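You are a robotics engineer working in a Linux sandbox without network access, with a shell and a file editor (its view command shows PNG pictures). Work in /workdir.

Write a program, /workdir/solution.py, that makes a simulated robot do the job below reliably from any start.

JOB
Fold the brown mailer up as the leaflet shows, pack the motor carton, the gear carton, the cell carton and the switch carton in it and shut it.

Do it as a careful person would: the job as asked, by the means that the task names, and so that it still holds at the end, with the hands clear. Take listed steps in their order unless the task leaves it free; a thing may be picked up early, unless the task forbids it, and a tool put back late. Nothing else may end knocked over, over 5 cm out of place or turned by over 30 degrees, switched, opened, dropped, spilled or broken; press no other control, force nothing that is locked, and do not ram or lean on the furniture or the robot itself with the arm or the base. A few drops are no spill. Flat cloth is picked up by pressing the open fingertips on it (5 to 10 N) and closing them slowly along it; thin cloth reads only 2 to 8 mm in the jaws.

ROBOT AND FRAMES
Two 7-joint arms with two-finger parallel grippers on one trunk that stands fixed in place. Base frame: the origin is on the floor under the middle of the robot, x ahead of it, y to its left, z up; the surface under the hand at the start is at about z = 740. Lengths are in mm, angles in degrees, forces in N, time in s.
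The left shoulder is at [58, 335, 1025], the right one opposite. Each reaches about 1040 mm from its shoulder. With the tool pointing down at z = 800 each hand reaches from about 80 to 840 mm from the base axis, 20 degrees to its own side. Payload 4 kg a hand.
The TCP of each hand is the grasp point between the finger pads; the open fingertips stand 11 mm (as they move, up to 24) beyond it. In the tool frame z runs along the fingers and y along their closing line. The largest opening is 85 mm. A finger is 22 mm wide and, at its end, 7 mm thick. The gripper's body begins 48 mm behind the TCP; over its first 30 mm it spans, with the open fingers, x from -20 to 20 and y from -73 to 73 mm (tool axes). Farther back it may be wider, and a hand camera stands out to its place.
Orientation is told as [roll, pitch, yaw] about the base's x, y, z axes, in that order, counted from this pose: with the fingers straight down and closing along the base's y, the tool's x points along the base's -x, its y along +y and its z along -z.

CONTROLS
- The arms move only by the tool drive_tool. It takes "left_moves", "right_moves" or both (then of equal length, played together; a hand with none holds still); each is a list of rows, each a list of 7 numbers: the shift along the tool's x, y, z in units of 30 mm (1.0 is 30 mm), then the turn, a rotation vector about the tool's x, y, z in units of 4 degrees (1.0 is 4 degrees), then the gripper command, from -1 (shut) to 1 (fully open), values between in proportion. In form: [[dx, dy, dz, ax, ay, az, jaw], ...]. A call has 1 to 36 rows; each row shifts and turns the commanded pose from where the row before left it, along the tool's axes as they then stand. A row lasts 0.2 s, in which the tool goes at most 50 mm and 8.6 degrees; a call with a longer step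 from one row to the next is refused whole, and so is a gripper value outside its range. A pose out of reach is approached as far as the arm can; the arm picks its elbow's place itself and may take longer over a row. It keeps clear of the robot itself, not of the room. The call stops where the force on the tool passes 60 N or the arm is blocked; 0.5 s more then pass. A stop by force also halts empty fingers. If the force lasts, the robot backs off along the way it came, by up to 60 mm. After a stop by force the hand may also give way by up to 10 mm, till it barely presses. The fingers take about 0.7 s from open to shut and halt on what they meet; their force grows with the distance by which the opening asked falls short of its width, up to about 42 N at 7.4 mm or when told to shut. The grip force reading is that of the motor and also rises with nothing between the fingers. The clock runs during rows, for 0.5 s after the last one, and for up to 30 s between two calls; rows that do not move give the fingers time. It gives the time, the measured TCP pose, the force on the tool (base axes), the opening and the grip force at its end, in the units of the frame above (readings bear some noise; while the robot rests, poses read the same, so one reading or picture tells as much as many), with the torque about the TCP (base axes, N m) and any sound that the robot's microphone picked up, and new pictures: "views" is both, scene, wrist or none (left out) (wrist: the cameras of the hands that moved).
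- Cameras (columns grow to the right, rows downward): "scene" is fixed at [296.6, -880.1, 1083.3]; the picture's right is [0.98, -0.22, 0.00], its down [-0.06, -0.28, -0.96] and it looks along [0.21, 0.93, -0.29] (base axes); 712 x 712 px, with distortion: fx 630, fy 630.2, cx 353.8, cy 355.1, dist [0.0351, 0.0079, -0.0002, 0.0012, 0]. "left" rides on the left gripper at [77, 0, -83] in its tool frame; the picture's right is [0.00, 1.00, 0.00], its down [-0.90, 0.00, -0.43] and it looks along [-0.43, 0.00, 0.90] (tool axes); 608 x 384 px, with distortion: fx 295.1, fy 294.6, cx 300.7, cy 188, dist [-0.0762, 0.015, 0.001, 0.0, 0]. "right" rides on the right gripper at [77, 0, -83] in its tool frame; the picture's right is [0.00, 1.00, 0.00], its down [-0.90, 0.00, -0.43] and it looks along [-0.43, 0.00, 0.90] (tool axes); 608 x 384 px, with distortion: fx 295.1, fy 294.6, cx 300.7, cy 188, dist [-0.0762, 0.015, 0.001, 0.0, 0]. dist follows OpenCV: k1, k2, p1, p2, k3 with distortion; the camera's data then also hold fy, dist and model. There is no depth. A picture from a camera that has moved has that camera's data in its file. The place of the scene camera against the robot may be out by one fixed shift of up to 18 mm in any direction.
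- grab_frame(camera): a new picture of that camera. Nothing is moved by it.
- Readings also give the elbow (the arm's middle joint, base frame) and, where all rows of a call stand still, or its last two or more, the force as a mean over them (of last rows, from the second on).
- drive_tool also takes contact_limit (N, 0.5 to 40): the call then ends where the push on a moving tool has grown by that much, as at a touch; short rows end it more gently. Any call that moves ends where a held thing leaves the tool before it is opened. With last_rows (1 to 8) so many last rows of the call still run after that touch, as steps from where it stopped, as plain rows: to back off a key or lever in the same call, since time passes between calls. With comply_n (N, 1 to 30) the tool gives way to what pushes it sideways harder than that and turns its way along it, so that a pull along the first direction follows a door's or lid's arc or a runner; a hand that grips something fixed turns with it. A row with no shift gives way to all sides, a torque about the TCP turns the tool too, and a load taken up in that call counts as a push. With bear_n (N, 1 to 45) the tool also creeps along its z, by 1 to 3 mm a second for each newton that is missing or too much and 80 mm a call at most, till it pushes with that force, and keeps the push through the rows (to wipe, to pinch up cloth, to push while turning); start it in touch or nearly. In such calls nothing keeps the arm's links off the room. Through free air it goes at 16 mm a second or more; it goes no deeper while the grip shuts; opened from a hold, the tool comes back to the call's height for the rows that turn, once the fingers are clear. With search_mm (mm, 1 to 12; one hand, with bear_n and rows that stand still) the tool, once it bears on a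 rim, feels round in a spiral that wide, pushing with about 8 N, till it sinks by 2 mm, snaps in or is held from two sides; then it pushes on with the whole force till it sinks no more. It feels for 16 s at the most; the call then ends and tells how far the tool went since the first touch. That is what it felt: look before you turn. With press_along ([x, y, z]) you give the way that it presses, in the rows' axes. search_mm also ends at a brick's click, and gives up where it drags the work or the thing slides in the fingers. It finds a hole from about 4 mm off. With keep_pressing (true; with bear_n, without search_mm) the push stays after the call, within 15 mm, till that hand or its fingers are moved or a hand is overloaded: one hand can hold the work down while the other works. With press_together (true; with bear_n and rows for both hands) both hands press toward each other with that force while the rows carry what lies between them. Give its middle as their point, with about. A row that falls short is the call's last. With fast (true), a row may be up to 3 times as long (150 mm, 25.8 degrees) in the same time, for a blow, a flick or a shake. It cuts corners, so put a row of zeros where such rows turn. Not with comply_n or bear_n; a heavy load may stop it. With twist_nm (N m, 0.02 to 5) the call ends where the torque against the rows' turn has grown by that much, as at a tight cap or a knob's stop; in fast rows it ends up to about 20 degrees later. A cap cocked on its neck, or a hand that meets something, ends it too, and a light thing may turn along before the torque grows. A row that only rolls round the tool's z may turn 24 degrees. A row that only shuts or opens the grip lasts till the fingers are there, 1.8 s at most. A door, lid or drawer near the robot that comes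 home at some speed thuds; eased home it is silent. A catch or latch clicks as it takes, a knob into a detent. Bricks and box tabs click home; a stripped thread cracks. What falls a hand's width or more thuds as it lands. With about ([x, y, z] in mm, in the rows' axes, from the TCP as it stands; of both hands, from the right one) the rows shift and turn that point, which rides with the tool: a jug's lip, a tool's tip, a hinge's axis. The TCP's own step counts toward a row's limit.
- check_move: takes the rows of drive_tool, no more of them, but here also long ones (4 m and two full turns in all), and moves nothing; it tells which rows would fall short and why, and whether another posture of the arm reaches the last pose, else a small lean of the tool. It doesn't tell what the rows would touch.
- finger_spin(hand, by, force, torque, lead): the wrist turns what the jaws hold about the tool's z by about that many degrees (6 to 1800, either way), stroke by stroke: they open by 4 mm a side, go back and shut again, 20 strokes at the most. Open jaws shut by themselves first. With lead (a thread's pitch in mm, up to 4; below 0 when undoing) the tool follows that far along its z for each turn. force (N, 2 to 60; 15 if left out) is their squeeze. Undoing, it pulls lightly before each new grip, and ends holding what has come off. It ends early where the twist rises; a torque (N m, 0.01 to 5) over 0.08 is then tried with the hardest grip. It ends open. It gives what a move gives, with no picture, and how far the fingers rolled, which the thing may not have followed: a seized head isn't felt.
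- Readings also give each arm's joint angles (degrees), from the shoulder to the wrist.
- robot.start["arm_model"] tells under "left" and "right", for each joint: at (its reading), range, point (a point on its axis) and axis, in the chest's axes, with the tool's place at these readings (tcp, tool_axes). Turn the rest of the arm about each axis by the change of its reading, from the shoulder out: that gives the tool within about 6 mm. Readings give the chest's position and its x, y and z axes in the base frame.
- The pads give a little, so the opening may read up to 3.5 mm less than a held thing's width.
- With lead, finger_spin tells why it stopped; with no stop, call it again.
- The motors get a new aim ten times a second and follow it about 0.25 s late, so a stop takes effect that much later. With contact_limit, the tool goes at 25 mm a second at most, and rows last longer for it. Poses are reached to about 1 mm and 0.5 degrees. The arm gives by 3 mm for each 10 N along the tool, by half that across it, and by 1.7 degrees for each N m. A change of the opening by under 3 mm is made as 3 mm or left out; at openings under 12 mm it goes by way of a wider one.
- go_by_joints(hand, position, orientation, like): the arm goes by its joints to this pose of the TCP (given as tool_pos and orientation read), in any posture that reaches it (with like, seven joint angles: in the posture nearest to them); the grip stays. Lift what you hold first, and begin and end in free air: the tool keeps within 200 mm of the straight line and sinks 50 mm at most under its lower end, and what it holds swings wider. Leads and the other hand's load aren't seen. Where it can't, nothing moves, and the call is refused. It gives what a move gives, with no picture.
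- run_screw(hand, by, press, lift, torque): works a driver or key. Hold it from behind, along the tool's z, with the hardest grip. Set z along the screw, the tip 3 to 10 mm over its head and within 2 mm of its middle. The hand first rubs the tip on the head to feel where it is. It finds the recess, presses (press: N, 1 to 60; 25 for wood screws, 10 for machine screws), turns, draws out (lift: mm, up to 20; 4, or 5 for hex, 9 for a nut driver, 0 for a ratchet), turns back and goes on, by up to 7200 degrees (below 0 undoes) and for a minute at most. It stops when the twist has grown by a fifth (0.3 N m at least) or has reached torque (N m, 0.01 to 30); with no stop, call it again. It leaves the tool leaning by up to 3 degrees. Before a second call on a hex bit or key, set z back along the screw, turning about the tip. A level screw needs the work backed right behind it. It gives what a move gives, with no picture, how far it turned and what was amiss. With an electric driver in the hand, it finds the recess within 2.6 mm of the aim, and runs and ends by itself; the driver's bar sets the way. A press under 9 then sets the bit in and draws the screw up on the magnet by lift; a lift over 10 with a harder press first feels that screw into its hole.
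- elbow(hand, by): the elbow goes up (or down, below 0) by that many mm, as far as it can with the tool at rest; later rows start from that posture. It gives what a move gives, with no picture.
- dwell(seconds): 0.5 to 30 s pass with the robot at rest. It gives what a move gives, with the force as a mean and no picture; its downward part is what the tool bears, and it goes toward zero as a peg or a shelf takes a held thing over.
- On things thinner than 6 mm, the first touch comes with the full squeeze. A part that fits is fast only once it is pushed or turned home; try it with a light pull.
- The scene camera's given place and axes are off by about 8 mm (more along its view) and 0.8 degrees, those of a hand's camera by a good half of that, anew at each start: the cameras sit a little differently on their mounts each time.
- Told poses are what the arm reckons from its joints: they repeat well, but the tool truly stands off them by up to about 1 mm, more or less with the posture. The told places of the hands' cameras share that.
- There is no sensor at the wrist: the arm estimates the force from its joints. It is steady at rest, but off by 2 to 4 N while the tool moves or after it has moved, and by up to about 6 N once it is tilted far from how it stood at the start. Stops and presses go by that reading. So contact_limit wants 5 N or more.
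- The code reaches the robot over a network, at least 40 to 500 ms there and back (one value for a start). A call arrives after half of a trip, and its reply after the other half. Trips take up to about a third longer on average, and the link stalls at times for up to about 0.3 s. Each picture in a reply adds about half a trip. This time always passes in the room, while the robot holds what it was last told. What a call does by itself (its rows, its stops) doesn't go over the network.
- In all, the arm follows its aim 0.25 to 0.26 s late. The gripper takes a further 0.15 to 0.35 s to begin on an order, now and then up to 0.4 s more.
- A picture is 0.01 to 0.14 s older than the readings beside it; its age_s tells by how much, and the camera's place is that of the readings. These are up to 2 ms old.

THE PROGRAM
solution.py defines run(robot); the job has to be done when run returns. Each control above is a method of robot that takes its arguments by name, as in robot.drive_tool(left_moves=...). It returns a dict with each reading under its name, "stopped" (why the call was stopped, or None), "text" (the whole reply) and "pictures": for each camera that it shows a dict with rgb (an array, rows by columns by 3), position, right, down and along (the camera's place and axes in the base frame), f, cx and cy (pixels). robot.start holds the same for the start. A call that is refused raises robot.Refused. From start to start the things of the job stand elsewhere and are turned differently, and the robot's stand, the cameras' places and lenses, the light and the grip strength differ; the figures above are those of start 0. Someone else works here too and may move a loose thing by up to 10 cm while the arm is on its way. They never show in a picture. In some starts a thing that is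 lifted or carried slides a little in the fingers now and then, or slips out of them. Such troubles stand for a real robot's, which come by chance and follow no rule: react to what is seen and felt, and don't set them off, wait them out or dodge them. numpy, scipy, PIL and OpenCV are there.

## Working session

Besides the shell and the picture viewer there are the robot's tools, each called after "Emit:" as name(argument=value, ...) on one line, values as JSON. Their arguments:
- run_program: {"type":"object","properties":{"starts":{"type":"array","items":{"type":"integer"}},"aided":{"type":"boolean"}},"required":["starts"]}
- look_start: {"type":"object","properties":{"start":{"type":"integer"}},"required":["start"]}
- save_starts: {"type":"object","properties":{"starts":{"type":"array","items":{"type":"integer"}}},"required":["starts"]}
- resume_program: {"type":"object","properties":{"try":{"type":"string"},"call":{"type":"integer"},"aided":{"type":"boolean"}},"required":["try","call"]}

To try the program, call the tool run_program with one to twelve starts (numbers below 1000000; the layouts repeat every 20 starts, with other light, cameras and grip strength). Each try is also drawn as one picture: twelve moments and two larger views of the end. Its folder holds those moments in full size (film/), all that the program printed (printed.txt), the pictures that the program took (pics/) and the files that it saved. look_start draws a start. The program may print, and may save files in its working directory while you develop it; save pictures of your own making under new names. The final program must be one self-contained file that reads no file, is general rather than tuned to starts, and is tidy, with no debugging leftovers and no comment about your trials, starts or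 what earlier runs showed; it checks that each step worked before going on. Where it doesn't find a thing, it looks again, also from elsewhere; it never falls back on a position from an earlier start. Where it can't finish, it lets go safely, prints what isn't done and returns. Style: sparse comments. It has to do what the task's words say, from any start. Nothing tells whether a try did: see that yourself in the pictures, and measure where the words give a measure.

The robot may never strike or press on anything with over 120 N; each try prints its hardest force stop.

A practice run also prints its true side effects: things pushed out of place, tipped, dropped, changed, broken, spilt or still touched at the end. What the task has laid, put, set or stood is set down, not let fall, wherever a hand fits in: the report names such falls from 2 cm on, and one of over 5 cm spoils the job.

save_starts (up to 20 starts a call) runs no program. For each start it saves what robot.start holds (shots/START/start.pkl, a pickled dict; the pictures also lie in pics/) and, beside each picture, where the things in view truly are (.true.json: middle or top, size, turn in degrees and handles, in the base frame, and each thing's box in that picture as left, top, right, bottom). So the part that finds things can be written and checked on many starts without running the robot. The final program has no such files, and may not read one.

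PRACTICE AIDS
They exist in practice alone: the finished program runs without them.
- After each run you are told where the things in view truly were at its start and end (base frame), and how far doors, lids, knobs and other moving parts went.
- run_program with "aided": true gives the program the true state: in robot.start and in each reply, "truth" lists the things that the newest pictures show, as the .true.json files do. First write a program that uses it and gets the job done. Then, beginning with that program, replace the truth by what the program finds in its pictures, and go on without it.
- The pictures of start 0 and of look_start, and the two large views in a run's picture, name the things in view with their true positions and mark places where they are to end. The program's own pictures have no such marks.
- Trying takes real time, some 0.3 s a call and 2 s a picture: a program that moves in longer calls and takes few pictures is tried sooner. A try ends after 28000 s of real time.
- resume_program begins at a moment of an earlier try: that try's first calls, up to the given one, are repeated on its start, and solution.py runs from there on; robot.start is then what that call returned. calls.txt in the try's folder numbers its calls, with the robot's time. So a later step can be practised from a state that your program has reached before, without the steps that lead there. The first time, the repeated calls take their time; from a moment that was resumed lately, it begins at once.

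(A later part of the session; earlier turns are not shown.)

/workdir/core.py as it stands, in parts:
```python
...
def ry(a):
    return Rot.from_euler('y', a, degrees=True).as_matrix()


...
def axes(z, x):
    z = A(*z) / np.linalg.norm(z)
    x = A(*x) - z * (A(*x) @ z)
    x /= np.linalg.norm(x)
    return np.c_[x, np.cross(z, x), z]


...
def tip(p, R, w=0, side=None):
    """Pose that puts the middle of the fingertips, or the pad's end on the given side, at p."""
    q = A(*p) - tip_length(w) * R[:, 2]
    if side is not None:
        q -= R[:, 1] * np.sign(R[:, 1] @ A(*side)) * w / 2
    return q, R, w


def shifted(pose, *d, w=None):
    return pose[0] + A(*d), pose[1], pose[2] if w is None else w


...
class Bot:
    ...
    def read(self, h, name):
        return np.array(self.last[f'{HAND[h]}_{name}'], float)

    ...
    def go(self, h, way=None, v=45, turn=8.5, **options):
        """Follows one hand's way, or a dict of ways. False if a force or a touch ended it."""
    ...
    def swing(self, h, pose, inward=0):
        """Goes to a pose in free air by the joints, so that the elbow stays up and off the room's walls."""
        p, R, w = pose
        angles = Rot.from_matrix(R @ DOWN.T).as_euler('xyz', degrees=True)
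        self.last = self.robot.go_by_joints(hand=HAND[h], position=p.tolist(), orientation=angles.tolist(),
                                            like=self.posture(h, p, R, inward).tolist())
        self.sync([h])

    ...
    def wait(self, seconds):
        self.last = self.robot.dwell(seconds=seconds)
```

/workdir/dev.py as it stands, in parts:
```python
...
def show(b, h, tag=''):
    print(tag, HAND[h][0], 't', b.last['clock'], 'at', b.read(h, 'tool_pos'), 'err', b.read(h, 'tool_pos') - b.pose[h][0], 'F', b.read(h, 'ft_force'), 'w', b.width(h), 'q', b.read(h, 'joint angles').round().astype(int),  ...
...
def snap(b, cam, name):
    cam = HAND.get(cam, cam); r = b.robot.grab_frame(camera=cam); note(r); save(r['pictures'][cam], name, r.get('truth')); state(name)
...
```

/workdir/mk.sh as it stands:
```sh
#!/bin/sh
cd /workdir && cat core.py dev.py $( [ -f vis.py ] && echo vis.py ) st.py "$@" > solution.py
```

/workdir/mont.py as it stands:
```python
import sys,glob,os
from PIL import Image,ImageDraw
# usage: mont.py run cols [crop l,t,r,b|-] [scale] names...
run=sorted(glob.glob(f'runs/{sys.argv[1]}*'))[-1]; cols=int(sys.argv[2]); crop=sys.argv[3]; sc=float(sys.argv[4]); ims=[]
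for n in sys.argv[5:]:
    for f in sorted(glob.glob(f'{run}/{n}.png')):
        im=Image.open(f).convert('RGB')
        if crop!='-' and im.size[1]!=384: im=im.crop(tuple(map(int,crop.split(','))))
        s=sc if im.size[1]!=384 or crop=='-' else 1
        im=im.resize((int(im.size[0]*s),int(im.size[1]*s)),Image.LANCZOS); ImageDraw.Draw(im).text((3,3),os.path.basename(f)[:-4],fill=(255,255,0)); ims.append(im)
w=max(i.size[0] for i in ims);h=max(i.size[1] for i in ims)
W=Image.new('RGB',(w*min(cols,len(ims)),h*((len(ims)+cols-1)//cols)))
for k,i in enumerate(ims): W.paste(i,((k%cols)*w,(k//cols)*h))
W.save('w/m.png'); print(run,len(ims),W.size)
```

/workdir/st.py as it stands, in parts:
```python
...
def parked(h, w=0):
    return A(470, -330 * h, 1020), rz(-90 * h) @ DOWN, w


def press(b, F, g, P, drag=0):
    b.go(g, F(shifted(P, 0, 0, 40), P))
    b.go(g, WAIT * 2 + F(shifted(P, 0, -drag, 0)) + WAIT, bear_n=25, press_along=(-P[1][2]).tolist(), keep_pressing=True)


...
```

```bash
cd /workdir; ls; ls runs | tail -8; head -c 5000 runs/020_start14/printed.txt
```

```text
chk.py
core.py
dev.py
lib.py
lib2.py
m1.py
m2.py
mk.sh
mock.py
mont.py
pics
runs
shots
solution.py
st.py
start0
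w
016_start10
016_start14
016_start7
017_start10
017_start14
018_start10
019_start14
020_start14
    [558.0, -33.0, 741.0] -95.0 0 
[490.  -38.2 740. ]
lifted r t 19.8 at [604.8 -67.9 926.7] err [-0.6  1.4  3.3] F [-2.6  0.6  5.8] w 59.8 q [25 43 -4 65  5 68 56] el -215.0
pinch r t 24.6 at [500.5 -83.4 847. ] err [ 5.5  2.3 -0.8] F [6.6 2.2 0.6] w 3.1 q [ 47  32  12 112  24  22  27] el -171.0
   a5 [498.0, -77.0, 781.0] -125.0 145 bw=138 fw=-21 low=-2 l=6 row=-2
STOP 48.5 stopped in row 6 (left hand): the force on the tool passed its limit at 64 N (the readings
top r t 54.3 at [ 534.6 -167.1  844.8] err [ 0.1 -0.1  0. ] F [-1.4  0.3  5.3] w 2.8 q [  1  60  -7  59 -19  92  54] el -329.0
 l t 54.3 at [498.7 -20.2 791. ] err [ 0.1 -0.2 -0.1] F [-2.5  3.7  5.9] w 0.0 q [ 33  50  10  82 -35  54  31] el 158.0
   a6 [502.0, -80.0, 782.0] -124.0 149 bw=138 fw=-18 lbe=-2 l=10
 r t 73.5 at [435.3 -96.4 786.3] err [ 1.8 -0.2 -5.3] F [ 0.9  0.8 -0.6] w 2.8 q [ 27  39  -8 107  10  35  49] el -216.0
   a7 [493.0, -44.0, 742.0] -90.0 0 bw=69 fw=89 lbe=-2 l=8
swung l t 86.5 at [568.5 169.4 910.4] err [0. 0. 0.] F [ 1.   0.1 -0.5] w 0.0 q [   6   39   20   98  -65   69 -138] el 308.0
   e-1_1 [493.0, -44.0, 742.0] -90.0 0 bw=84 fw=89 lbe=121 l=8
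   e-1_2 [493.0, -44.0, 742.0] -90.0 0 bw=84 fw=89 lbe=64 lfe=138 l=8
   e-1_3 [493.0, -43.0, 742.0] -90.0 0 bw=78 fw=89 lbe=64 lfe=74 l=8
   h1 [493.0, -44.0, 741.0] -90.0 0 bw=78 fw=89 lbe=64 lfe=74 l=8
 l t 116.5 at [435.5  24.4 794.3] err [1.1 0.4 3.1] F [-0.6  1.6  5.7] w 2.8 q [  2  52 -52 103  48  43  14] el 324.0
   h2 [492.0, -42.0, 742.0] -90.0 0 bw=76 fw=90 lbe=64 lfe=74 l=8
swung r t 129.0 at [ 568.2 -245.9  910.9] err [0. 0. 0.] F [-0.1 -1.  -1.1] w 50.4 q [   6   43   34   95  -66   81 -132] el -308.0
   e1_1 [492.0, -42.0, 742.0] -90.0 0 bw=80 fw=90 lbe=64 lfe=74 l=8 rbe=137
   e1_2 [492.0, -42.0, 742.0] -90.0 0 bw=80 fw=90 lbe=64 lfe=74 l=8 rbe=74 rfe=149
   e1_3 [491.0, -43.0, 742.0] -90.0 0 bw=76 fw=90 lbe=64 lfe=74 l=8 rbe=74 rfe=80
   s1_0 [492.0, -39.0, 768.0] -91.0 17 bw=76 fw=89 lbe=64 lfe=76 low=17 l=8 rbe=74 rfe=80
   s1_1 [491.0, -42.0, 742.0] -90.0 0 bw=76 fw=90 lbe=64 lfe=74 low=5 l=8 rbe=74 rfe=81 riw=9 row=24 rwt=11
   s1_2 [492.0, -42.0, 742.0] -90.0 0 bw=76 fw=90 lbe=64 lfe=74 low=5 l=8 rbe=91 rfe=90 riw=6 row=90 rwt=8
 r t 152.5 at [ 490.  -157.4  812.3] err [ 0.  -0.2  0.8] F [ 0.9 -3.2 -0.7] w 50.0 q [   1   56   19  108  -77   78 -105] el -332.0
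   s1_3 [492.0, -40.0, 742.0] -89.0 0 bw=76 fw=90 lbe=64 lfe=74 low=5 l=8 rbe=100 rfe=90 riw=14 row=90 rwt=63
 r t 155.0 at [ 490.7 -130.1  805.5] err [ 0.7 -1.4  2.8] F [-0.2 -4.4  1.7] w 50.8 q [  12   50   23  111  -78   68 -112] el -272.0
   s1_4 [492.0, -40.0, 741.0] -89.0 0 bw=76 fw=90 lbe=64 lfe=74 low=5 l=8 rbe=95 rfe=90 riw=69 row=90 rwt=51
 r t 158.0 at [ 489.7 -120.4  801.7] err [-0.3  1.3  3.4] F [1.5 0.7 1.3] w 37.4 q [  34   43   33  108  -63   51 -140] el -175.0
   s1_5 [492.0, -40.0, 741.0] -89.0 0 bw=76 fw=90 lbe=64 lfe=74 low=5 l=8 rbe=89 rfe=90 riw=108 row=89 rwt=40
 r t 160.7 at [ 489.7 -118.7  800.5] err [-0.3  2.5  6.1] F [-0.4  0.4  8.5] w 24.1 q [  54   47   47  101  -44   52 -168] el -82.0
   s1_6 [492.0, -40.0, 741.0] -89.0 0 bw=76 fw=90 lbe=64 lfe=74 low=5 l=8 rbe=89 rfe=90 riw=112 row=89 rwt=37
 r t 162.7 at [ 489.8 -118.9  800.5] err [-0.2  4.   6.3] F [-0.8  2.3  8.4] w 23.1 q [  54   47   47  100  -44   52 -168] el -80.0
```

```bash
cd /workdir; cat core.py; cat dev.py
```

```text
import re

import cv2
import numpy as np
from scipy.optimize import least_squares
from scipy.spatial.transform import Rotation as Rot

HAND = {1: 'right', -1: 'left'}
DOWN = np.diag([-1.0, 1.0, -1.0])
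WAIT = [(None, None, None)]


class Failed(Exception):
    pass


def A(*v):
    return np.array(v, float)


def rx(a):
    return Rot.from_euler('x', a, degrees=True).as_matrix()


def ry(a):
    return Rot.from_euler('y', a, degrees=True).as_matrix()


def rz(a):
    return Rot.from_euler('z', a, degrees=True).as_matrix()


def cs(a):
    return np.cos(np.radians(a)), np.sin(np.radians(a))


def axes(z, x):
    z = A(*z) / np.linalg.norm(z)
    x = A(*x) - z * (A(*x) @ z)
    x /= np.linalg.norm(x)
    return np.c_[x, np.cross(z, x), z]


def tip_length(w):
    return np.sqrt(57.5 ** 2 - (w / 2 - 5.7) ** 2) - 33


def tip(p, R, w=0, side=None):
    """Pose that puts the middle of the fingertips, or the pad's end on the given side, at p."""
    q = A(*p) - tip_length(w) * R[:, 2]
    if side is not None:
        q -= R[:, 1] * np.sign(R[:, 1] @ A(*side)) * w / 2
    return q, R, w


def shifted(pose, *d, w=None):
    return pose[0] + A(*d), pose[1], pose[2] if w is None else w


def backed(pose, d, w=None):
    return shifted(pose, *(-d * pose[1][:, 2]), w=w)


def turned(pose, R, about):
    return A(*about) + R @ (pose[0] - A(*about)), R @ pose[1], pose[2]


class Frame:
    """A frame on the table. Called with poses in it, it gives them in the base frame."""

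    def __init__(self, x, y, yaw, z=740):
        self.o, self.yaw, self.M = A(x, y, z), yaw, rz(yaw)

    def __call__(self, *way):
        return [(self.o + self.M @ p, self.M @ R, w) for p, R, w in way]

    def point(self, *p):
        return self.o + self.M @ A(*p)

    def local(self, p):
        return (np.asarray(p) - self.o) @ self.M


class Bot:
    """Drives the hands (1 right, -1 left) through poses (place, axes, opening)."""

    def __init__(self, robot):
        self.robot, self.last, self.pose = robot, robot.start, {}
        for h in HAND:
            self.pose[h] = None, None, 0 if self.width(h) < 13 else min(self.width(h), 85)
        self.sync(HAND)

    def read(self, h, name):
        return np.array(self.last[f'{HAND[h]}_{name}'], float)

    def width(self, h):
        return float(self.read(h, 'grip_width'))

    def lag(self, h):
        return np.linalg.norm(self.read(h, 'tool_pos') - self.pose[h][0])

    def sync(self, hands):
        for h in hands:
            R = Rot.from_euler('xyz', self.read(h, 'orientation'), degrees=True).as_matrix() @ DOWN
            self.pose[h] = self.read(h, 'tool_pos'), R, self.pose[h][2]

    def steps(self, ways, v, turn):
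        now, out = {h: self.pose[h] for h in ways}, []
        for k in range(max(map(len, ways.values()))):
            to = {h: tuple(b if a is None else a for a, b in zip(way[min(k, len(way) - 1)], now[h]))
                  for h, way in ways.items()}
            rv = {h: Rot.from_matrix(now[h][1].T @ to[h][1]).as_rotvec() for h in ways}
            n = int(np.ceil(max(max(np.linalg.norm(to[h][0] - now[h][0]) / v,
                                    np.degrees(np.linalg.norm(rv[h])) / turn, 1e-3) for h in ways)))
            for t in np.arange(1, n + 1) / n:
                out.append({h: (now[h][0] + t * (to[h][0] - now[h][0]),
                                now[h][1] @ Rot.from_rotvec(t * rv[h]).as_matrix(),
                                now[h][2] + t * (to[h][2] - now[h][2])) for h in ways})
            now = to
        return out

    def send(self, steps, **options):
        rows = {HAND[h] + '_moves': [] for h in steps[0]}
        for step in steps:
            for h, (p, R, w) in step.items():
                q, Q, _ = self.pose[h]
                turn = Rot.from_matrix(Q.T @ R).as_rotvec(degrees=True)
                rows[HAND[h] + '_moves'].append(np.r_[Q.T @ (p - q) / 30, turn / 4, np.clip(w / 42.5 - 1, -1, 1)].tolist())
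                self.pose[h] = p, R, w
        self.last = self.robot.drive_tool(**rows, **options)
        return self.last['stopped']

    def go(self, h, way=None, v=45, turn=8.5, **options):
        """Follows one hand's way, or a dict of ways. False if a force or a touch ended it."""
        ways = h if way is None else {h: way}
        todo, stops = self.steps(ways, v, turn), 0
        while todo:
            why = self.send(todo[:36], **options)
            if not why:
                if 'bear_n' not in options and any(self.lag(h) > 30 for h in ways):
                    self.sync(ways)
                    return False
                todo = todo[36:]
                continue
            self.sync(HAND)
            row, stops = re.search(r'row (\d+)', why), stops + 1
            if stops > 4 or not row or not re.search('left the tool|blocked', why):
                return False
            todo = todo[min(int(row.group(1)), len(todo)) - 1:]
            todo = self.steps({h: [step[h] for step in todo] for h in ways}, v * 1.05, 8.55)
        if 'bear_n' in options:
            self.sync(ways)
        return True

    def posture(self, h, p, R, inward):
        """Joint angles for a pose, with the upper arm turned in by so much and the wrist unflipped."""
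        model, chest = self.robot.start['arm_model'][HAND[h]], A(*self.robot.start['chest position'])

        def tool(q):
            Q, t = np.eye(3), chest
            for point, axis, angle in zip(model['point'], model['axis'], np.radians(q - model['at'])):
                J = Rot.from_rotvec(A(*axis) * angle).as_matrix()
                t, Q = t + Q @ (point - J @ point), Q @ J
            return Q @ model['tcp'] + t, Q @ np.transpose(model['tool_axes'])

        def miss(rest, p, R):
            t, Q = tool(np.r_[inward, rest])
            return np.r_[t - p, 200 * Rot.from_matrix(R.T @ Q).as_rotvec()]

        q = A(inward, 35, -15, 90, 10, 60, 70)
        p0, R0 = tool(q)
        turn = Rot.from_matrix(R0.T @ R).as_rotvec()
        for t in (0.25, 0.5, 0.75, 1):
            aim = p0 + t * (p - p0), R0 @ Rot.from_rotvec(t * turn).as_matrix()
            q[1:] = least_squares(miss, q[1:], args=aim, max_nfev=8).x
        return (q + 180) % 360 - 180

    def swing(self, h, pose, inward=0):
        """Goes to a pose in free air by the joints, so that the elbow stays up and off the room's walls."""
        p, R, w = pose
        angles = Rot.from_matrix(R @ DOWN.T).as_euler('xyz', degrees=True)
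        self.last = self.robot.go_by_joints(hand=HAND[h], position=p.tolist(), orientation=angles.tolist(),
                                            like=self.posture(h, p, R, inward).tolist())
        self.sync([h])

    def elbow_up(self, h):
        self.last = self.robot.elbow(hand=HAND[h], by=200)

    def by(self, h, *d, w=None):
        return [shifted(self.pose[h], *d, w=w)]

    def wait(self, seconds):
        self.last = self.robot.dwell(seconds=seconds)


import json
from PIL import Image
np.set_printoptions(precision=1, suppress=True, linewidth=200)
T = {}
def note(r):
    t = r.get('truth')
    for x in (t['things'] if isinstance(t, dict) else t or []): T[x['name'].replace('brown mailer ', '')] = x
def state(tag=''):
    m = T.get('brown mailer')
    if m: print('  ', tag, m['centre'], m.get('yaw'), m.get('tilt'), ' '.join('%s=%.0f' % (''.join(w[0] for w in k.split()), v['now']) for k, v in sorted(T.items()) if abs(v.get('now', 0)) >= 2))
def show(b, h, tag=''):
    print(tag, HAND[h][0], 't', b.last['clock'], 'at', b.read(h, 'tool_pos'), 'err', b.read(h, 'tool_pos') - b.pose[h][0], 'F', b.read(h, 'ft_force'), 'w', b.width(h), 'q', b.read(h, 'joint angles').round().astype(int), 'el', b.read(h, 'elbow').round()[1])
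def save(P, name, truth=None):
    Image.fromarray(P['rgb']).save(name + '.png')
    json.dump({k: (v.tolist() if hasattr(v, 'tolist') else v) for k, v in P.items() if k != 'rgb'} | {'truth': truth}, open(name + '.json', 'w'))
def snap(b, cam, name):
    cam = HAND.get(cam, cam); r = b.robot.grab_frame(camera=cam); note(r); save(r['pictures'][cam], name, r.get('truth')); state(name)
def true_frame():
    m = T['brown mailer']; return Frame(*m['centre'][:2], m['yaw'])
_send = Bot.send
def _noisy(b, steps, **k):
    why = _send(b, steps, **k)
    heard = [l for l in b.last['text'].split('\n') if 'sound' in l or 'click' in l or 'heard' in l]
    if heard: print('SOUND', b.last['clock'], heard)
    if why: print('STOP', b.last['clock'], why[:90])
    return why
Bot.send = _noisy
```

```bash
cd /workdir; cat st.py; cat m1.py
```

```text
GRIP_U = 58
HINGE = A(0, 56.5, 1.4)


def ray(a):
    return A(0, -cs(a)[0], cs(a)[1])


def wall_tool(h, phi, lean=0):
    """Fingers along a front wall that stands at phi, camera to the middle."""
    return rx(90 - phi) @ ry(h * lean) @ axes((0, 0, -1), (-h, 0, 0))


def side_tool(h, tilt, ahead=0):
    """Camera to the front, wrist leaning to the hand's own side and swung to the front."""
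    return rz(-h * ahead) @ ry(h * tilt) @ axes((0, 0, -1), (0, -1, 0))


def on_front(h, phi, w=0, lean=0):
    return tip(A(h * GRIP_U, -56.5, 1.4) + 26 * ray(phi), wall_tool(h, phi, lean), w)


def on_arc(h, a, phi, sink=0, w=0):
    """Holding the front wall while the floor stands at a about the back crease."""
    return shifted(on_front(h, phi, w), *(A(0, 113, 0) + (113 - sink) * ray(a)))


def presser(g, back):
    return tip((30 * g, 98, 9), ry(20 * g) @ rx(-back) @ axes((0, 0, -1), (0, 1, 0)))


def parked(h, w=0):
    return A(470, -330 * h, 1020), rz(-90 * h) @ DOWN, w


def press(b, F, g, P, drag=0):
    b.go(g, F(shifted(P, 0, 0, 40), P))
    b.go(g, WAIT * 2 + F(shifted(P, 0, -drag, 0)) + WAIT, bear_n=25, press_along=(-P[1][2]).tolist(), keep_pressing=True)


def lift_front(b, F, h):
    R, B = wall_tool(h, 85), presser(-h, 4)
    edge = lambda a, r, z=0: tip(HINGE + A(h * 32, 0, z) + r * ray(a), R, 60, (0, -1, 0))
    b.go({h: F(edge(0, 178, 130), edge(0, 178, 30)), -h: F(shifted(B, -60 * h, 0, 150), shifted(B, 0, 0, 40))})
    press(b, F, -h, B, 6)
    b.go(h, F(edge(0, 178, 5), edge(0, 178, -3.2)) + WAIT + F(edge(0, 163, -3.2)) + WAIT, v=9)
    b.go(h, F(*[edge(a, 163 + a / 40, -1) for a in (2, 6, 12, 20, 30, 40, 50, 60, 70, 78)]), v=31); show(b, h, 'lifted')
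    P = on_arc(h, 32, 68, w=85)
    b.go(h, F(edge(76, 190), backed(P, 60)))
    b.go(h, F(P) + F(on_arc(h, 32, 68)) + WAIT, v=20); show(b, h, 'pinch')


def between(F, G, pivot, n=7):
    for t in np.linspace(0, 1, n):
        yaw = F.yaw + t * (G.yaw - F.yaw)
        o = (1 - t) * F.point(*pivot) + t * G.point(*pivot) - rz(yaw) @ pivot
        yield Frame(o[0], o[1], yaw)


def carry(b, F, G, h):
    b.go(-h, b.by(-h, 0, 0, 30) + b.by(-h, 0, 0, 100) + [parked(-h)])
    P = on_arc(h, 32, 68)
    b.go(h, [E(shifted(P, 0, 0, 40))[0] for E in between(F, G, (0, 110, 0))] + G(P), v=30, turn=6)


def back_crease(b, F, G, h):
    B = presser(-h, 15)
    b.go(-h, F(shifted(B, -60 * h, 0, 150)))
    press(b, F, -h, B)
    arc = lambda *rows: [on_arc(h, *row) for row in rows]
    b.go(h, F(*arc((48, 72), (60, 76), (70, 80, 1), (78, 87, 2), (86, 95, 3))))
    b.go(-h, F(shifted(B, 0, 10, 20), shifted(B, -110 * h, 10, 170)))
    b.go(h, F(*arc((95, 98, 3), (105, 102, 3), (115, 107, 3), (125, 112, 2), (135, 117, 1), (146, 122))))
    S = tip((-35 * h, 72, 1), ry(-20 * h) @ axes((0, 0, -1), (0, 1, 0)))
    b.go(-h, F(shifted(S, -20 * h, 0, 110), shifted(S, 0, 0, 35))); snap(b, 'scene', 'a5')
    b.go({h: F(*arc((152, 125), (160, 129), (168, 134))), -h: F(shifted(S, 0, 0, 10), shifted(S, 0, 0, 4), S)}, v=10)
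    b.wait(5); show(b, h, 'top'); show(b, -h); snap(b, 'scene', 'a6')
    b.go({h: F(*arc((160, 129), (152, 125), (152, 125))), -h: F(shifted(S, 0, 0, 20), shifted(S, -20 * h, 0, 90), shifted(S, -180 * h, -10, 200))})
    b.swing(-h, parked(-h))
    b.go(h, F(*arc((143, 119), (130, 112), (115, 100, -2), (100, 90, -6), (82, 82, -14)))
         + [E(on_arc(h, 82, 82, -14))[0] for E in between(F, G, (0, 110, 0), 3)]
         + G(*arc((70, 80, -4), (55, 78), (40, 78), (25, 80), (12, 84), (0, 90), (0, 108))))
    b.wait(4)
    b.go(h, G(on_front(h, 90))); show(b, h); snap(b, 'scene', 'a7')


def ear_path(h, e, top=145):
    out = []
    for t in np.linspace(0, top, 9):
        c, s = cs(t)
        n, R = A(h * s, e * c, 0), side_tool(h, 45, 8 + 17 * t / top if e > 0 else 0)
        reach = max(-n @ (R @ A(x, y, z)) for x in (-11, 11) for y, z in ((-7, 0), (7, 0), (-13, -6), (13, -6)))
        out.append(tip(A(85 * h, 56.5 * e, 24) + 36 * A(h * c, -e * s, 0) + (1.4 + reach) * n, R))
    return out


def ears(b, F, h):
    P, Q = ear_path(h, 1), ear_path(h, -1)
    b.swing(h, F(shifted(P[0], 70 * h, 10, 130))[0], 6); show(b, h, 'swung')
    b.go(h, F(shifted(P[0], 55 * h, 16, 20), shifted(P[0], 35 * h, 16, 0), shifted(P[0], 0, 14, 0)))
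    b.go(h, F(*P) + WAIT * 3, v=15); snap(b, 'scene', 'e%d_1' % h)
    b.go(h, F(shifted(P[-1], 25 * h, -5, 10), shifted(P[-1], 75 * h, -25, 45), shifted(Q[0], 35 * h, -14, 45), shifted(Q[0], 0, -12, 0)))
    b.go(h, F(*Q) + WAIT * 3, v=15); snap(b, 'scene', 'e%d_2' % h)
    b.go(h, F(shifted(Q[-1], 25 * h, 5, 10), shifted(Q[-1], 75 * h, 5, 50), shifted(Q[-1], 130 * h, 20, 120))); snap(b, 'scene', 'e%d_3' % h)


def hand_over(b, F, h):
    """Hand h lets the front wall go, the other takes it."""
    P = on_front(h, 76, 50)
    b.go(h, F(on_front(h, 76), P) + WAIT * 2 + F(backed(P, 50), shifted(backed(P, 70), 170 * h, 40, 60))); snap(b, 'scene', 'h1')
    P = on_front(-h, 76, 60, 10)
    b.swing(-h, F(shifted(backed(P, 70), -50 * h, 10, 40))[0], -5)
    b.go(-h, F(backed(P, 55)))
    b.go(-h, F(P, on_front(-h, 76, 0, 10)) + WAIT * 2 + F(on_front(-h, 91, 0, 10)), v=20); show(b, -h); snap(b, 'scene', 'h2')


def roll_path(h):
    T, inner = lambda th: side_tool(h, th), (-h, 0, 0)
    up = [tip((h * u, 0, z), T(th), w, inner) for u, z, th, w in [(196, 22, 45, 0), (176, 36, 51, 0), (152, 57, 55, 0), (130, 72, 56, 22), (110, 80, 58, 42), (88, 82, 59, 50)]]
    over = [tip((h * 92, 0, 30), T(th), w, (h, 0, 0)) for th, w in [(58, 50), (47, 50), (38, 46), (30, 42), (22, 37), (14, 33), (4, 24), (0, 18)]]
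    return up, over


def side(b, F, h, hold):
    up, over = roll_path(h)
    b.go({-h: F(turned(hold, ry(-17 * h), (-88 * h, 0, 0))), h: F(shifted(up[0], 34 * h, 0, 110))})
    b.go(h, F(shifted(up[0], 30 * h, 0, 10), shifted(up[0], 15 * h, 0, 0), up[0])); snap(b, 'scene', 's%d_0' % h)
    b.go({-h: F(turned(hold, ry(-9 * h), (-88 * h, 0, 0)), shifted(hold, 0, 0, -1)), h: F(*up[:2])}, turn=3); snap(b, 'scene', 's%d_1' % h)
    b.go(h, F(*up[2:]), v=10); snap(b, 'scene', 's%d_2' % h); show(b, h)
    b.go(h, F(*over[:2]), v=10, turn=4); snap(b, 'scene', 's%d_3' % h); show(b, h)
    b.go(h, F(*over[2:5]), v=10, turn=4); snap(b, 'scene', 's%d_4' % h); show(b, h)
    b.go(h, F(*over[5:]), v=10, turn=4); snap(b, 'scene', 's%d_5' % h); show(b, h)
    b.go(h, F(tip((h * 84.7, 0, 30), over[-1][1], 0))); snap(b, 'scene', 's%d_6' % h); show(b, h)


def run(robot):
    b = Bot(robot); note(robot.start); F = true_frame(); state()
    h = 1 if F.yaw > -130 else -1
    x, y, _ = F.point(0, 60, 0); yaw = -90 - 35 * h
    o = A(np.clip(x - 20, 400, 450), y, 0) - rz(yaw) @ A(0, 45, 0)
    G = Frame(o[0], o[1], yaw); E = Frame(490, y, -90); print(E.o)
    for g in HAND: b.swing(g, parked(g))
    lift_front(b, F, h); carry(b, F, G, h); back_crease(b, G, E, h)
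    ears(b, E, -h); hand_over(b, E, h); ears(b, E, h); side(b, E, h, on_front(-h, 91, 0, 10))
```

```bash
cd /workdir; ls runs/020_start14/ runs/020_start14/pics | head -60; python mont.py 020 3 200,170,500,470 1.5 a5 a6 a7
```

```text
runs/020_start14/:
a5.json
a5.png
a6.json
a6.png
a7.json
a7.png
calls.txt
e-1_1.json
e-1_1.png
e-1_2.json
e-1_2.png
e-1_3.json
e-1_3.png
e1_1.json
e1_1.png
e1_2.json
e1_2.png
e1_3.json
e1_3.png
film
film.png
h1.json
h1.png
h2.json
h2.png
pics
printed.txt
s1_0.json
s1_0.png
s1_1.json
s1_1.png
s1_2.json
s1_2.png
s1_3.json
s1_3.png
s1_4.json
s1_4.png
s1_5.json
s1_5.png
s1_6.json
s1_6.png
solution.py

runs/020_start14/pics:
000_left.json
000_left.png
000_right.json
000_right.png
000_scene.json
000_scene.png
025_scene.json
025_scene.png
029_scene.json
029_scene.png
038_scene.json
038_scene.png
043_scene.json
043_scene.png
047_scene.json
runs/020_start14 3 (1350, 450)
```

View /workdir/w/m.png

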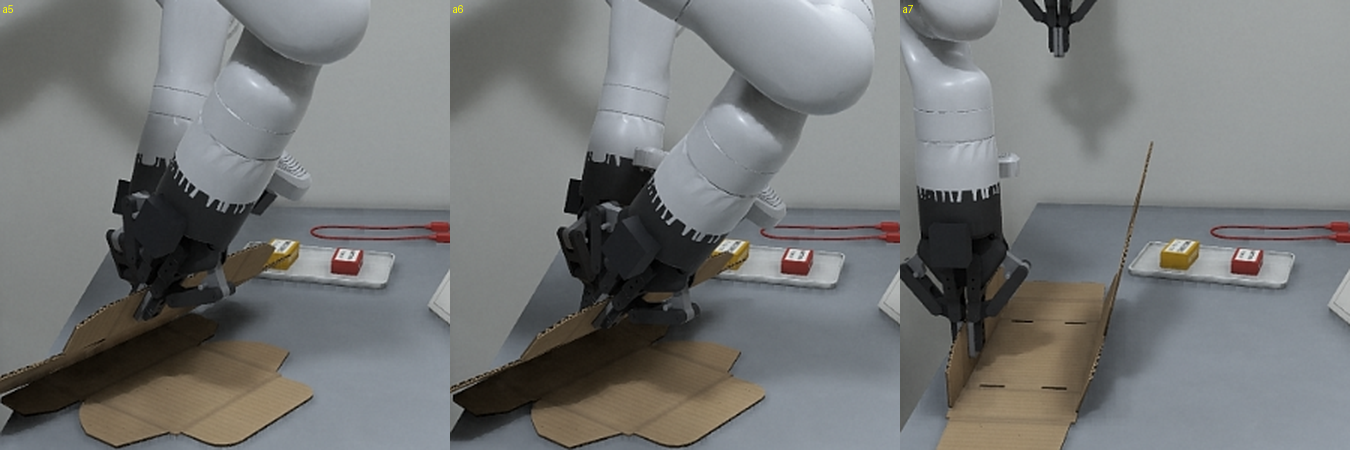

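```bash
cd /workdir; python - <<'E'
s=open('st.py').read()
s=s.replace("def press(b, F, g, P, drag=0):","def press(b, F, g, P, drag=0, force=25):").replace("bear_n=25, press_along","bear_n=force, press_along")
a=s.index("    S = tip((-35 * h, 72, 1)"); e=s.index("    b.swing(-h, parked(-h))\n    b.go(h, F(*arc((143")
s=s[:a]+'''    S = tip((-35 * h, 76, 27), ry(-20 * h) @ axes((0, 0, -1), (0, 1, 0)))
    b.go(-h, F(shifted(S, -20 * h, 0, 90)))
    press(b, F, -h, S, force=12); snap(b, 'scene', 'a5'); show(b, -h)
    b.go(h, F(*arc((152, 126), (160, 132), (167, 138), (172, 142))), v=10)
    b.wait(6); show(b, h, 'top'); show(b, -h); snap(b, 'scene', 'a6')
    b.go({h: F(*arc((164, 135), (152, 125), (152, 125))), -h: F(S, shifted(S, -20 * h, 0, 70), shifted(S, -180 * h, -10, 180))})
'''+s[e:]
open('st.py','w').write(s)
E
./mk.sh m1.py; python mock.py 14 2>&1 | tail -8; cat runs/020_start14/calls.txt | head -30 | cut -c1-150
```

```text
start 14 [490.  -38.2 740. ]
[36l el421] time 125
1 4.1 s go_by_joints
2 8.0 s go_by_joints
3 12.0 s drive_tool
4 13.2 s drive_tool
5 14.7 s drive_tool
6 17.1 s drive_tool
7 19.8 s drive_tool
8 22.4 s drive_tool
9 24.6 s drive_tool
10 28.1 s drive_tool
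11 31.3 s drive_tool
12 34.4 s drive_tool
13 35.9 s drive_tool
14 37.4 s drive_tool
15 39.1 s drive_tool
16 41.8 s drive_tool
17 43.8 s drive_tool
18 46.0 s drive_tool
19 46.2 s grab_frame
20 48.5 s drive_tool
21 54.3 s dwell
22 54.5 s grab_frame
23 57.2 s drive_tool
24 61.8 s go_by_joints
25 67.5 s drive_tool
26 72.2 s dwell
27 73.5 s drive_tool
28 73.7 s grab_frame
29 86.5 s go_by_joints
30 88.2 s drive_tool
```

Emit:
run_program(starts=[14], aided=true)

```text
start 14: the program ran to its end; ended at 169 s after 69 calls; force stops 0; side effects: kit mailer front is still touched; kit mailer right side is still touched; kit mailer right inner is still touched; picture: runs/021_start14/film.png
truly, at the start (base frame, mm): brown mailer middle [558.0, -33.0, 741.0], turned -95.0 degrees; motor carton middle [634.0, 253.0, 755.0], turned -105.0 degrees; brown mailer inside top [562.0, -33.0, 743.0], turned -95.0 degrees; gear carton middle [632.0, -413.0, 754.0], turned -84.0 degrees; cell carton middle [544.0, -423.0, 753.0], turned -88.0 degrees; switch carton middle [720.0, 237.0, 753.0], turned -101.0 degrees; brown mailer left inner wall middle [573.0, 148.0, 741.0], turned to 0.0 degrees (shut 90.0, open 0.0); brown mailer left wall top middle [571.0, 116.0, 741.0], turned to 0.0 degrees (shut 90.0, open 0.0); brown mailer left front ear middle [483.0, 84.0, 741.0], turned to -0.0 degrees (shut 90.0, open 0.0); brown mailer left outer wall middle [568.0, 84.0, 741.0], turned to -0.0 degrees (shut 90.0, open 0.0); brown mailer right inner wall middle [543.0, -214.0, 741.0], turned to 0.0 degrees (shut 90.0, open 0.0); brown mailer right wall top middle [545.0, -182.0, 741.0], turned to 0.0 degrees (shut 90.0, open 0.0); brown mailer left back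 ear middle [651.0, 70.0, 741.0], turned to 0.0 degrees (shut 90.0, open 0.0); brown mailer right front ear middle [465.0, -135.0, 741.0], turned to -0.0 degrees (shut 90.0, open 0.0); brown mailer right outer wall middle [548.0, -150.0, 741.0], turned to -0.0 degrees (shut 90.0, open 0.0); white kit tray middle [677.0, 245.0, 745.0], turned -101.0 degrees
truly, at the end (base frame, mm): brown mailer middle [492.0, -39.0, 741.0], turned -89.0 degrees; motor carton middle [634.0, 253.0, 755.0], turned -105.0 degrees; brown mailer inside top [496.0, -39.0, 743.0], turned -89.0 degrees; gear carton middle [632.0, -413.0, 754.0], turned -84.0 degrees; cell carton middle [544.0, -423.0, 753.0], turned -88.0 degrees; switch carton middle [720.0, 237.0, 753.0], turned -101.0 degrees; brown mailer right wall top middle [493.0, -127.0, 803.0], turned to 22.9 degrees (shut 90.0, open 0.0); brown mailer right inner wall middle [492.0, -103.0, 788.0], turned to 107.2 degrees (shut 90.0, open 0.0); brown mailer right outer wall middle [493.0, -128.0, 771.0], turned to 89.4 degrees (shut 90.0, open 0.0); brown mailer left front ear middle [459.0, 52.0, 769.0], turned to 74.9 degrees (shut 90.0, open 0.0); brown mailer right front ear middle [461.0, -124.0, 769.0], turned to 89.5 degrees (shut 90.0, open 0.0); brown mailer right back ear middle [539.0, -124.0, 777.0], turned to 89.5 degrees (shut 90.0, open 0.0); brown mailer front wall middle [435.0, -40.0, 770.0], turned to 90.3 degrees (shut 90.0, open 0.0); brown mailer right lid wing middle [564.0, -125.0, 851.0], turned to 62.4 degrees (shut 90.0, open 0.0); brown mailer left outer wall middle [491.0, 78.0, 744.0], turned to 4.6 degrees (shut 90.0, open 0.0); brown mailer left back ear middle [539.0, 56.0, 777.0], turned to 67.1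 degrees (shut 90.0, open 0.0)
truly, parts that move: brown mailer left inner wall turns from 90 (shut) to 0 (open) degrees: 0 at the start, 0 to 1 on the way, 0.9 at the end; brown mailer left wall top turns from 90 (shut) to 0 (open) degrees: 0 at the start, 0 to 1.2 on the way, 1 at the end; brown mailer left front ear turns from 90 (shut) to 0 (open) degrees: -0 at the start, -0 to 139.9 on the way, 74.9 at the end; brown mailer left outer wall turns from 90 (shut) to 0 (open) degrees: -0 at the start, -2.4 to 16.7 on the way, 4.6 at the end; brown mailer right inner wall turns from 90 (shut) to 0 (open) degrees: 0 at the start, 0 to 107.2 on the way, 107.2 at the end; brown mailer right wall top turns from 90 (shut) to 0 (open) degrees: 0 at the start, 0 to 60 on the way, 22.9 at the end; brown mailer left back ear turns from 90 (shut) to 0 (open) degrees: 0 at the start, -9.6 to 126.7 on the way, 67.1 at the end; brown mailer right front ear turns from 90 (shut) to 0 (open) degrees: -0 at the start, -0 to 144.8 on the way, 89.5 at the end
7.0
   a7 [491.0, -43.0, 747.0] -90.0 4 bw=70 fw=86 lbe=-10 l=20
swung l t 91.9 at [568.1 169.9 910.7] err [0. 0. 0.] F [ 0.6  1.  -1.4] w 0.0 q [   6   39   19   98  -65   68 -138] el 310.0
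   e-1_1 [492.0, -43.0, 747.0] -91.0 4 bw=86 fw=86 lbe=127 l=20
   e-1_2 [491.0, -42.0, 747.0] -90.0 4 bw=86 fw=86 lbe=67 lfe=140 l=20
   e-1_3 [491.0, -42.0, 746.0] -90.0 4 bw=81 fw=86 lbe=67 lfe=140 l=20
   h1 [492.0, -42.0, 741.0] -90.0 0 bw=81 fw=86 lbe=67 lfe=75 l=20
 l t 121.7 at [435.3  23.5 796.3] err [ 0.9 -0.5  5.1] F [0.5 0.6 7.5] w 2.8 q [  2  52 -52 102  48  43  15] el 326.0
   h2 [491.0, -41.0, 742.0] -90.0 0 bw=80 fw=90 lbe=67 lfe=75 l=20
swung r t 133.5 at [ 568.3 -245.8  910.3] err [0. 0. 0.] F [ 0.8 -0.6 -1. ] w 50.0 q [   6   43   34   95  -67   82 -131] el -308.0
   e1_1 [492.0, -39.0, 742.0] -89.0 0 bw=72 fw=90 lbe=67 lfe=75 l=20 rbe=128 rlw=89
   e1_2 [491.0, -40.0, 742.0] -90.0 0 bw=72 fw=90 lbe=67 lfe=75 l=20 rbe=68 rfe=145 rlw=46
   e1_3 [491.0, -41.0, 742.0] -90.0 0 bw=71 fw=90 lbe=67 lfe=75 l=19 rbe=68 rfe=145 rlw=46
   s1_0 [491.0, -38.0, 767.0] -90.0 17 bw=71 fw=89 lbe=67 lfe=76 low=17 l=19 rbe=68 rfe=145 rlw=46
   s1_1 [491.0, -42.0, 742.0] -90.0 0 bw=71 fw=89 lbe=67 lfe=75 low=5 l=19 rbe=68 rfe=79 riw=11 rlw=46 row=22 rwt=13
   s1_2 [491.0, -40.0, 742.0] -90.0 0 bw=71 fw=90 lbe=67 lfe=75 low=5 l=19 rbe=91 rfe=90 rlw=90 row=90 rwt=5
 r t 158.6 at [ 490.7 -158.7  813.2] err [ 0.7 -1.5  1.7] F [ 0.6 -5.9  0.3] w 50.4 q [   1   56   20  108  -77   78 -105] el -331.0
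   s1_3 [492.0, -39.0, 741.0] -90.0 0 bw=71 fw=90 lbe=67 lfe=75 low=5 l=19 rbe=100 rfe=90 riw=16 rlw=62 row=90 rwt=60
 r t 161.1 at [ 490.8 -128.3  805.9] err [0.8 0.4 3.2] F [ 0.1 -3.1  3.8] w 51.1 q [  11   50   22  111  -78   67 -113] el -273.0
   s1_4 [492.0, -39.0, 741.0] -90.0 0 bw=71 fw=90 lbe=67 lfe=75 low=5 l=19 rbe=93 rfe=90 riw=90 rlw=62 row=90 rwt=33
 r t 164.0 at [ 490.8 -120.2  806.6] err [0.8 1.5 8.3] F [-3.6 -4.5 13.4] w 39.9 q [  34   42   34  108  -63   52 -140] el -175.0
   s1_5 [492.0, -39.0, 741.0] -89.0 0 bw=71 fw=90 lbe=67 lfe=75 low=5 l=19 rbe=90 rfe=90 riw=106 rlw=62 row=89 rwt=24
 r t 166.8 at [ 490.9 -115.2  810.4] err [ 0.9  6.  16. ] F [-4.4  1.  27.9] w 33.9 q [  54   46   47  100  -44   53 -168] el -84.0
   s1_6 [492.0, -39.0, 741.0] -89.0 0 bw=71 fw=90 lbe=67 lfe=75 low=5 l=19 rbe=90 rfe=90 riw=107 rlw=62 row=89 rwt=23
 r t 168.4 at [ 491.  -115.3  810.4] err [ 1.   7.6 16.2] F [-4.   2.7 27.8] w 33.9 q [  54   46   47  100  -44   53 -168] el -84.0
```

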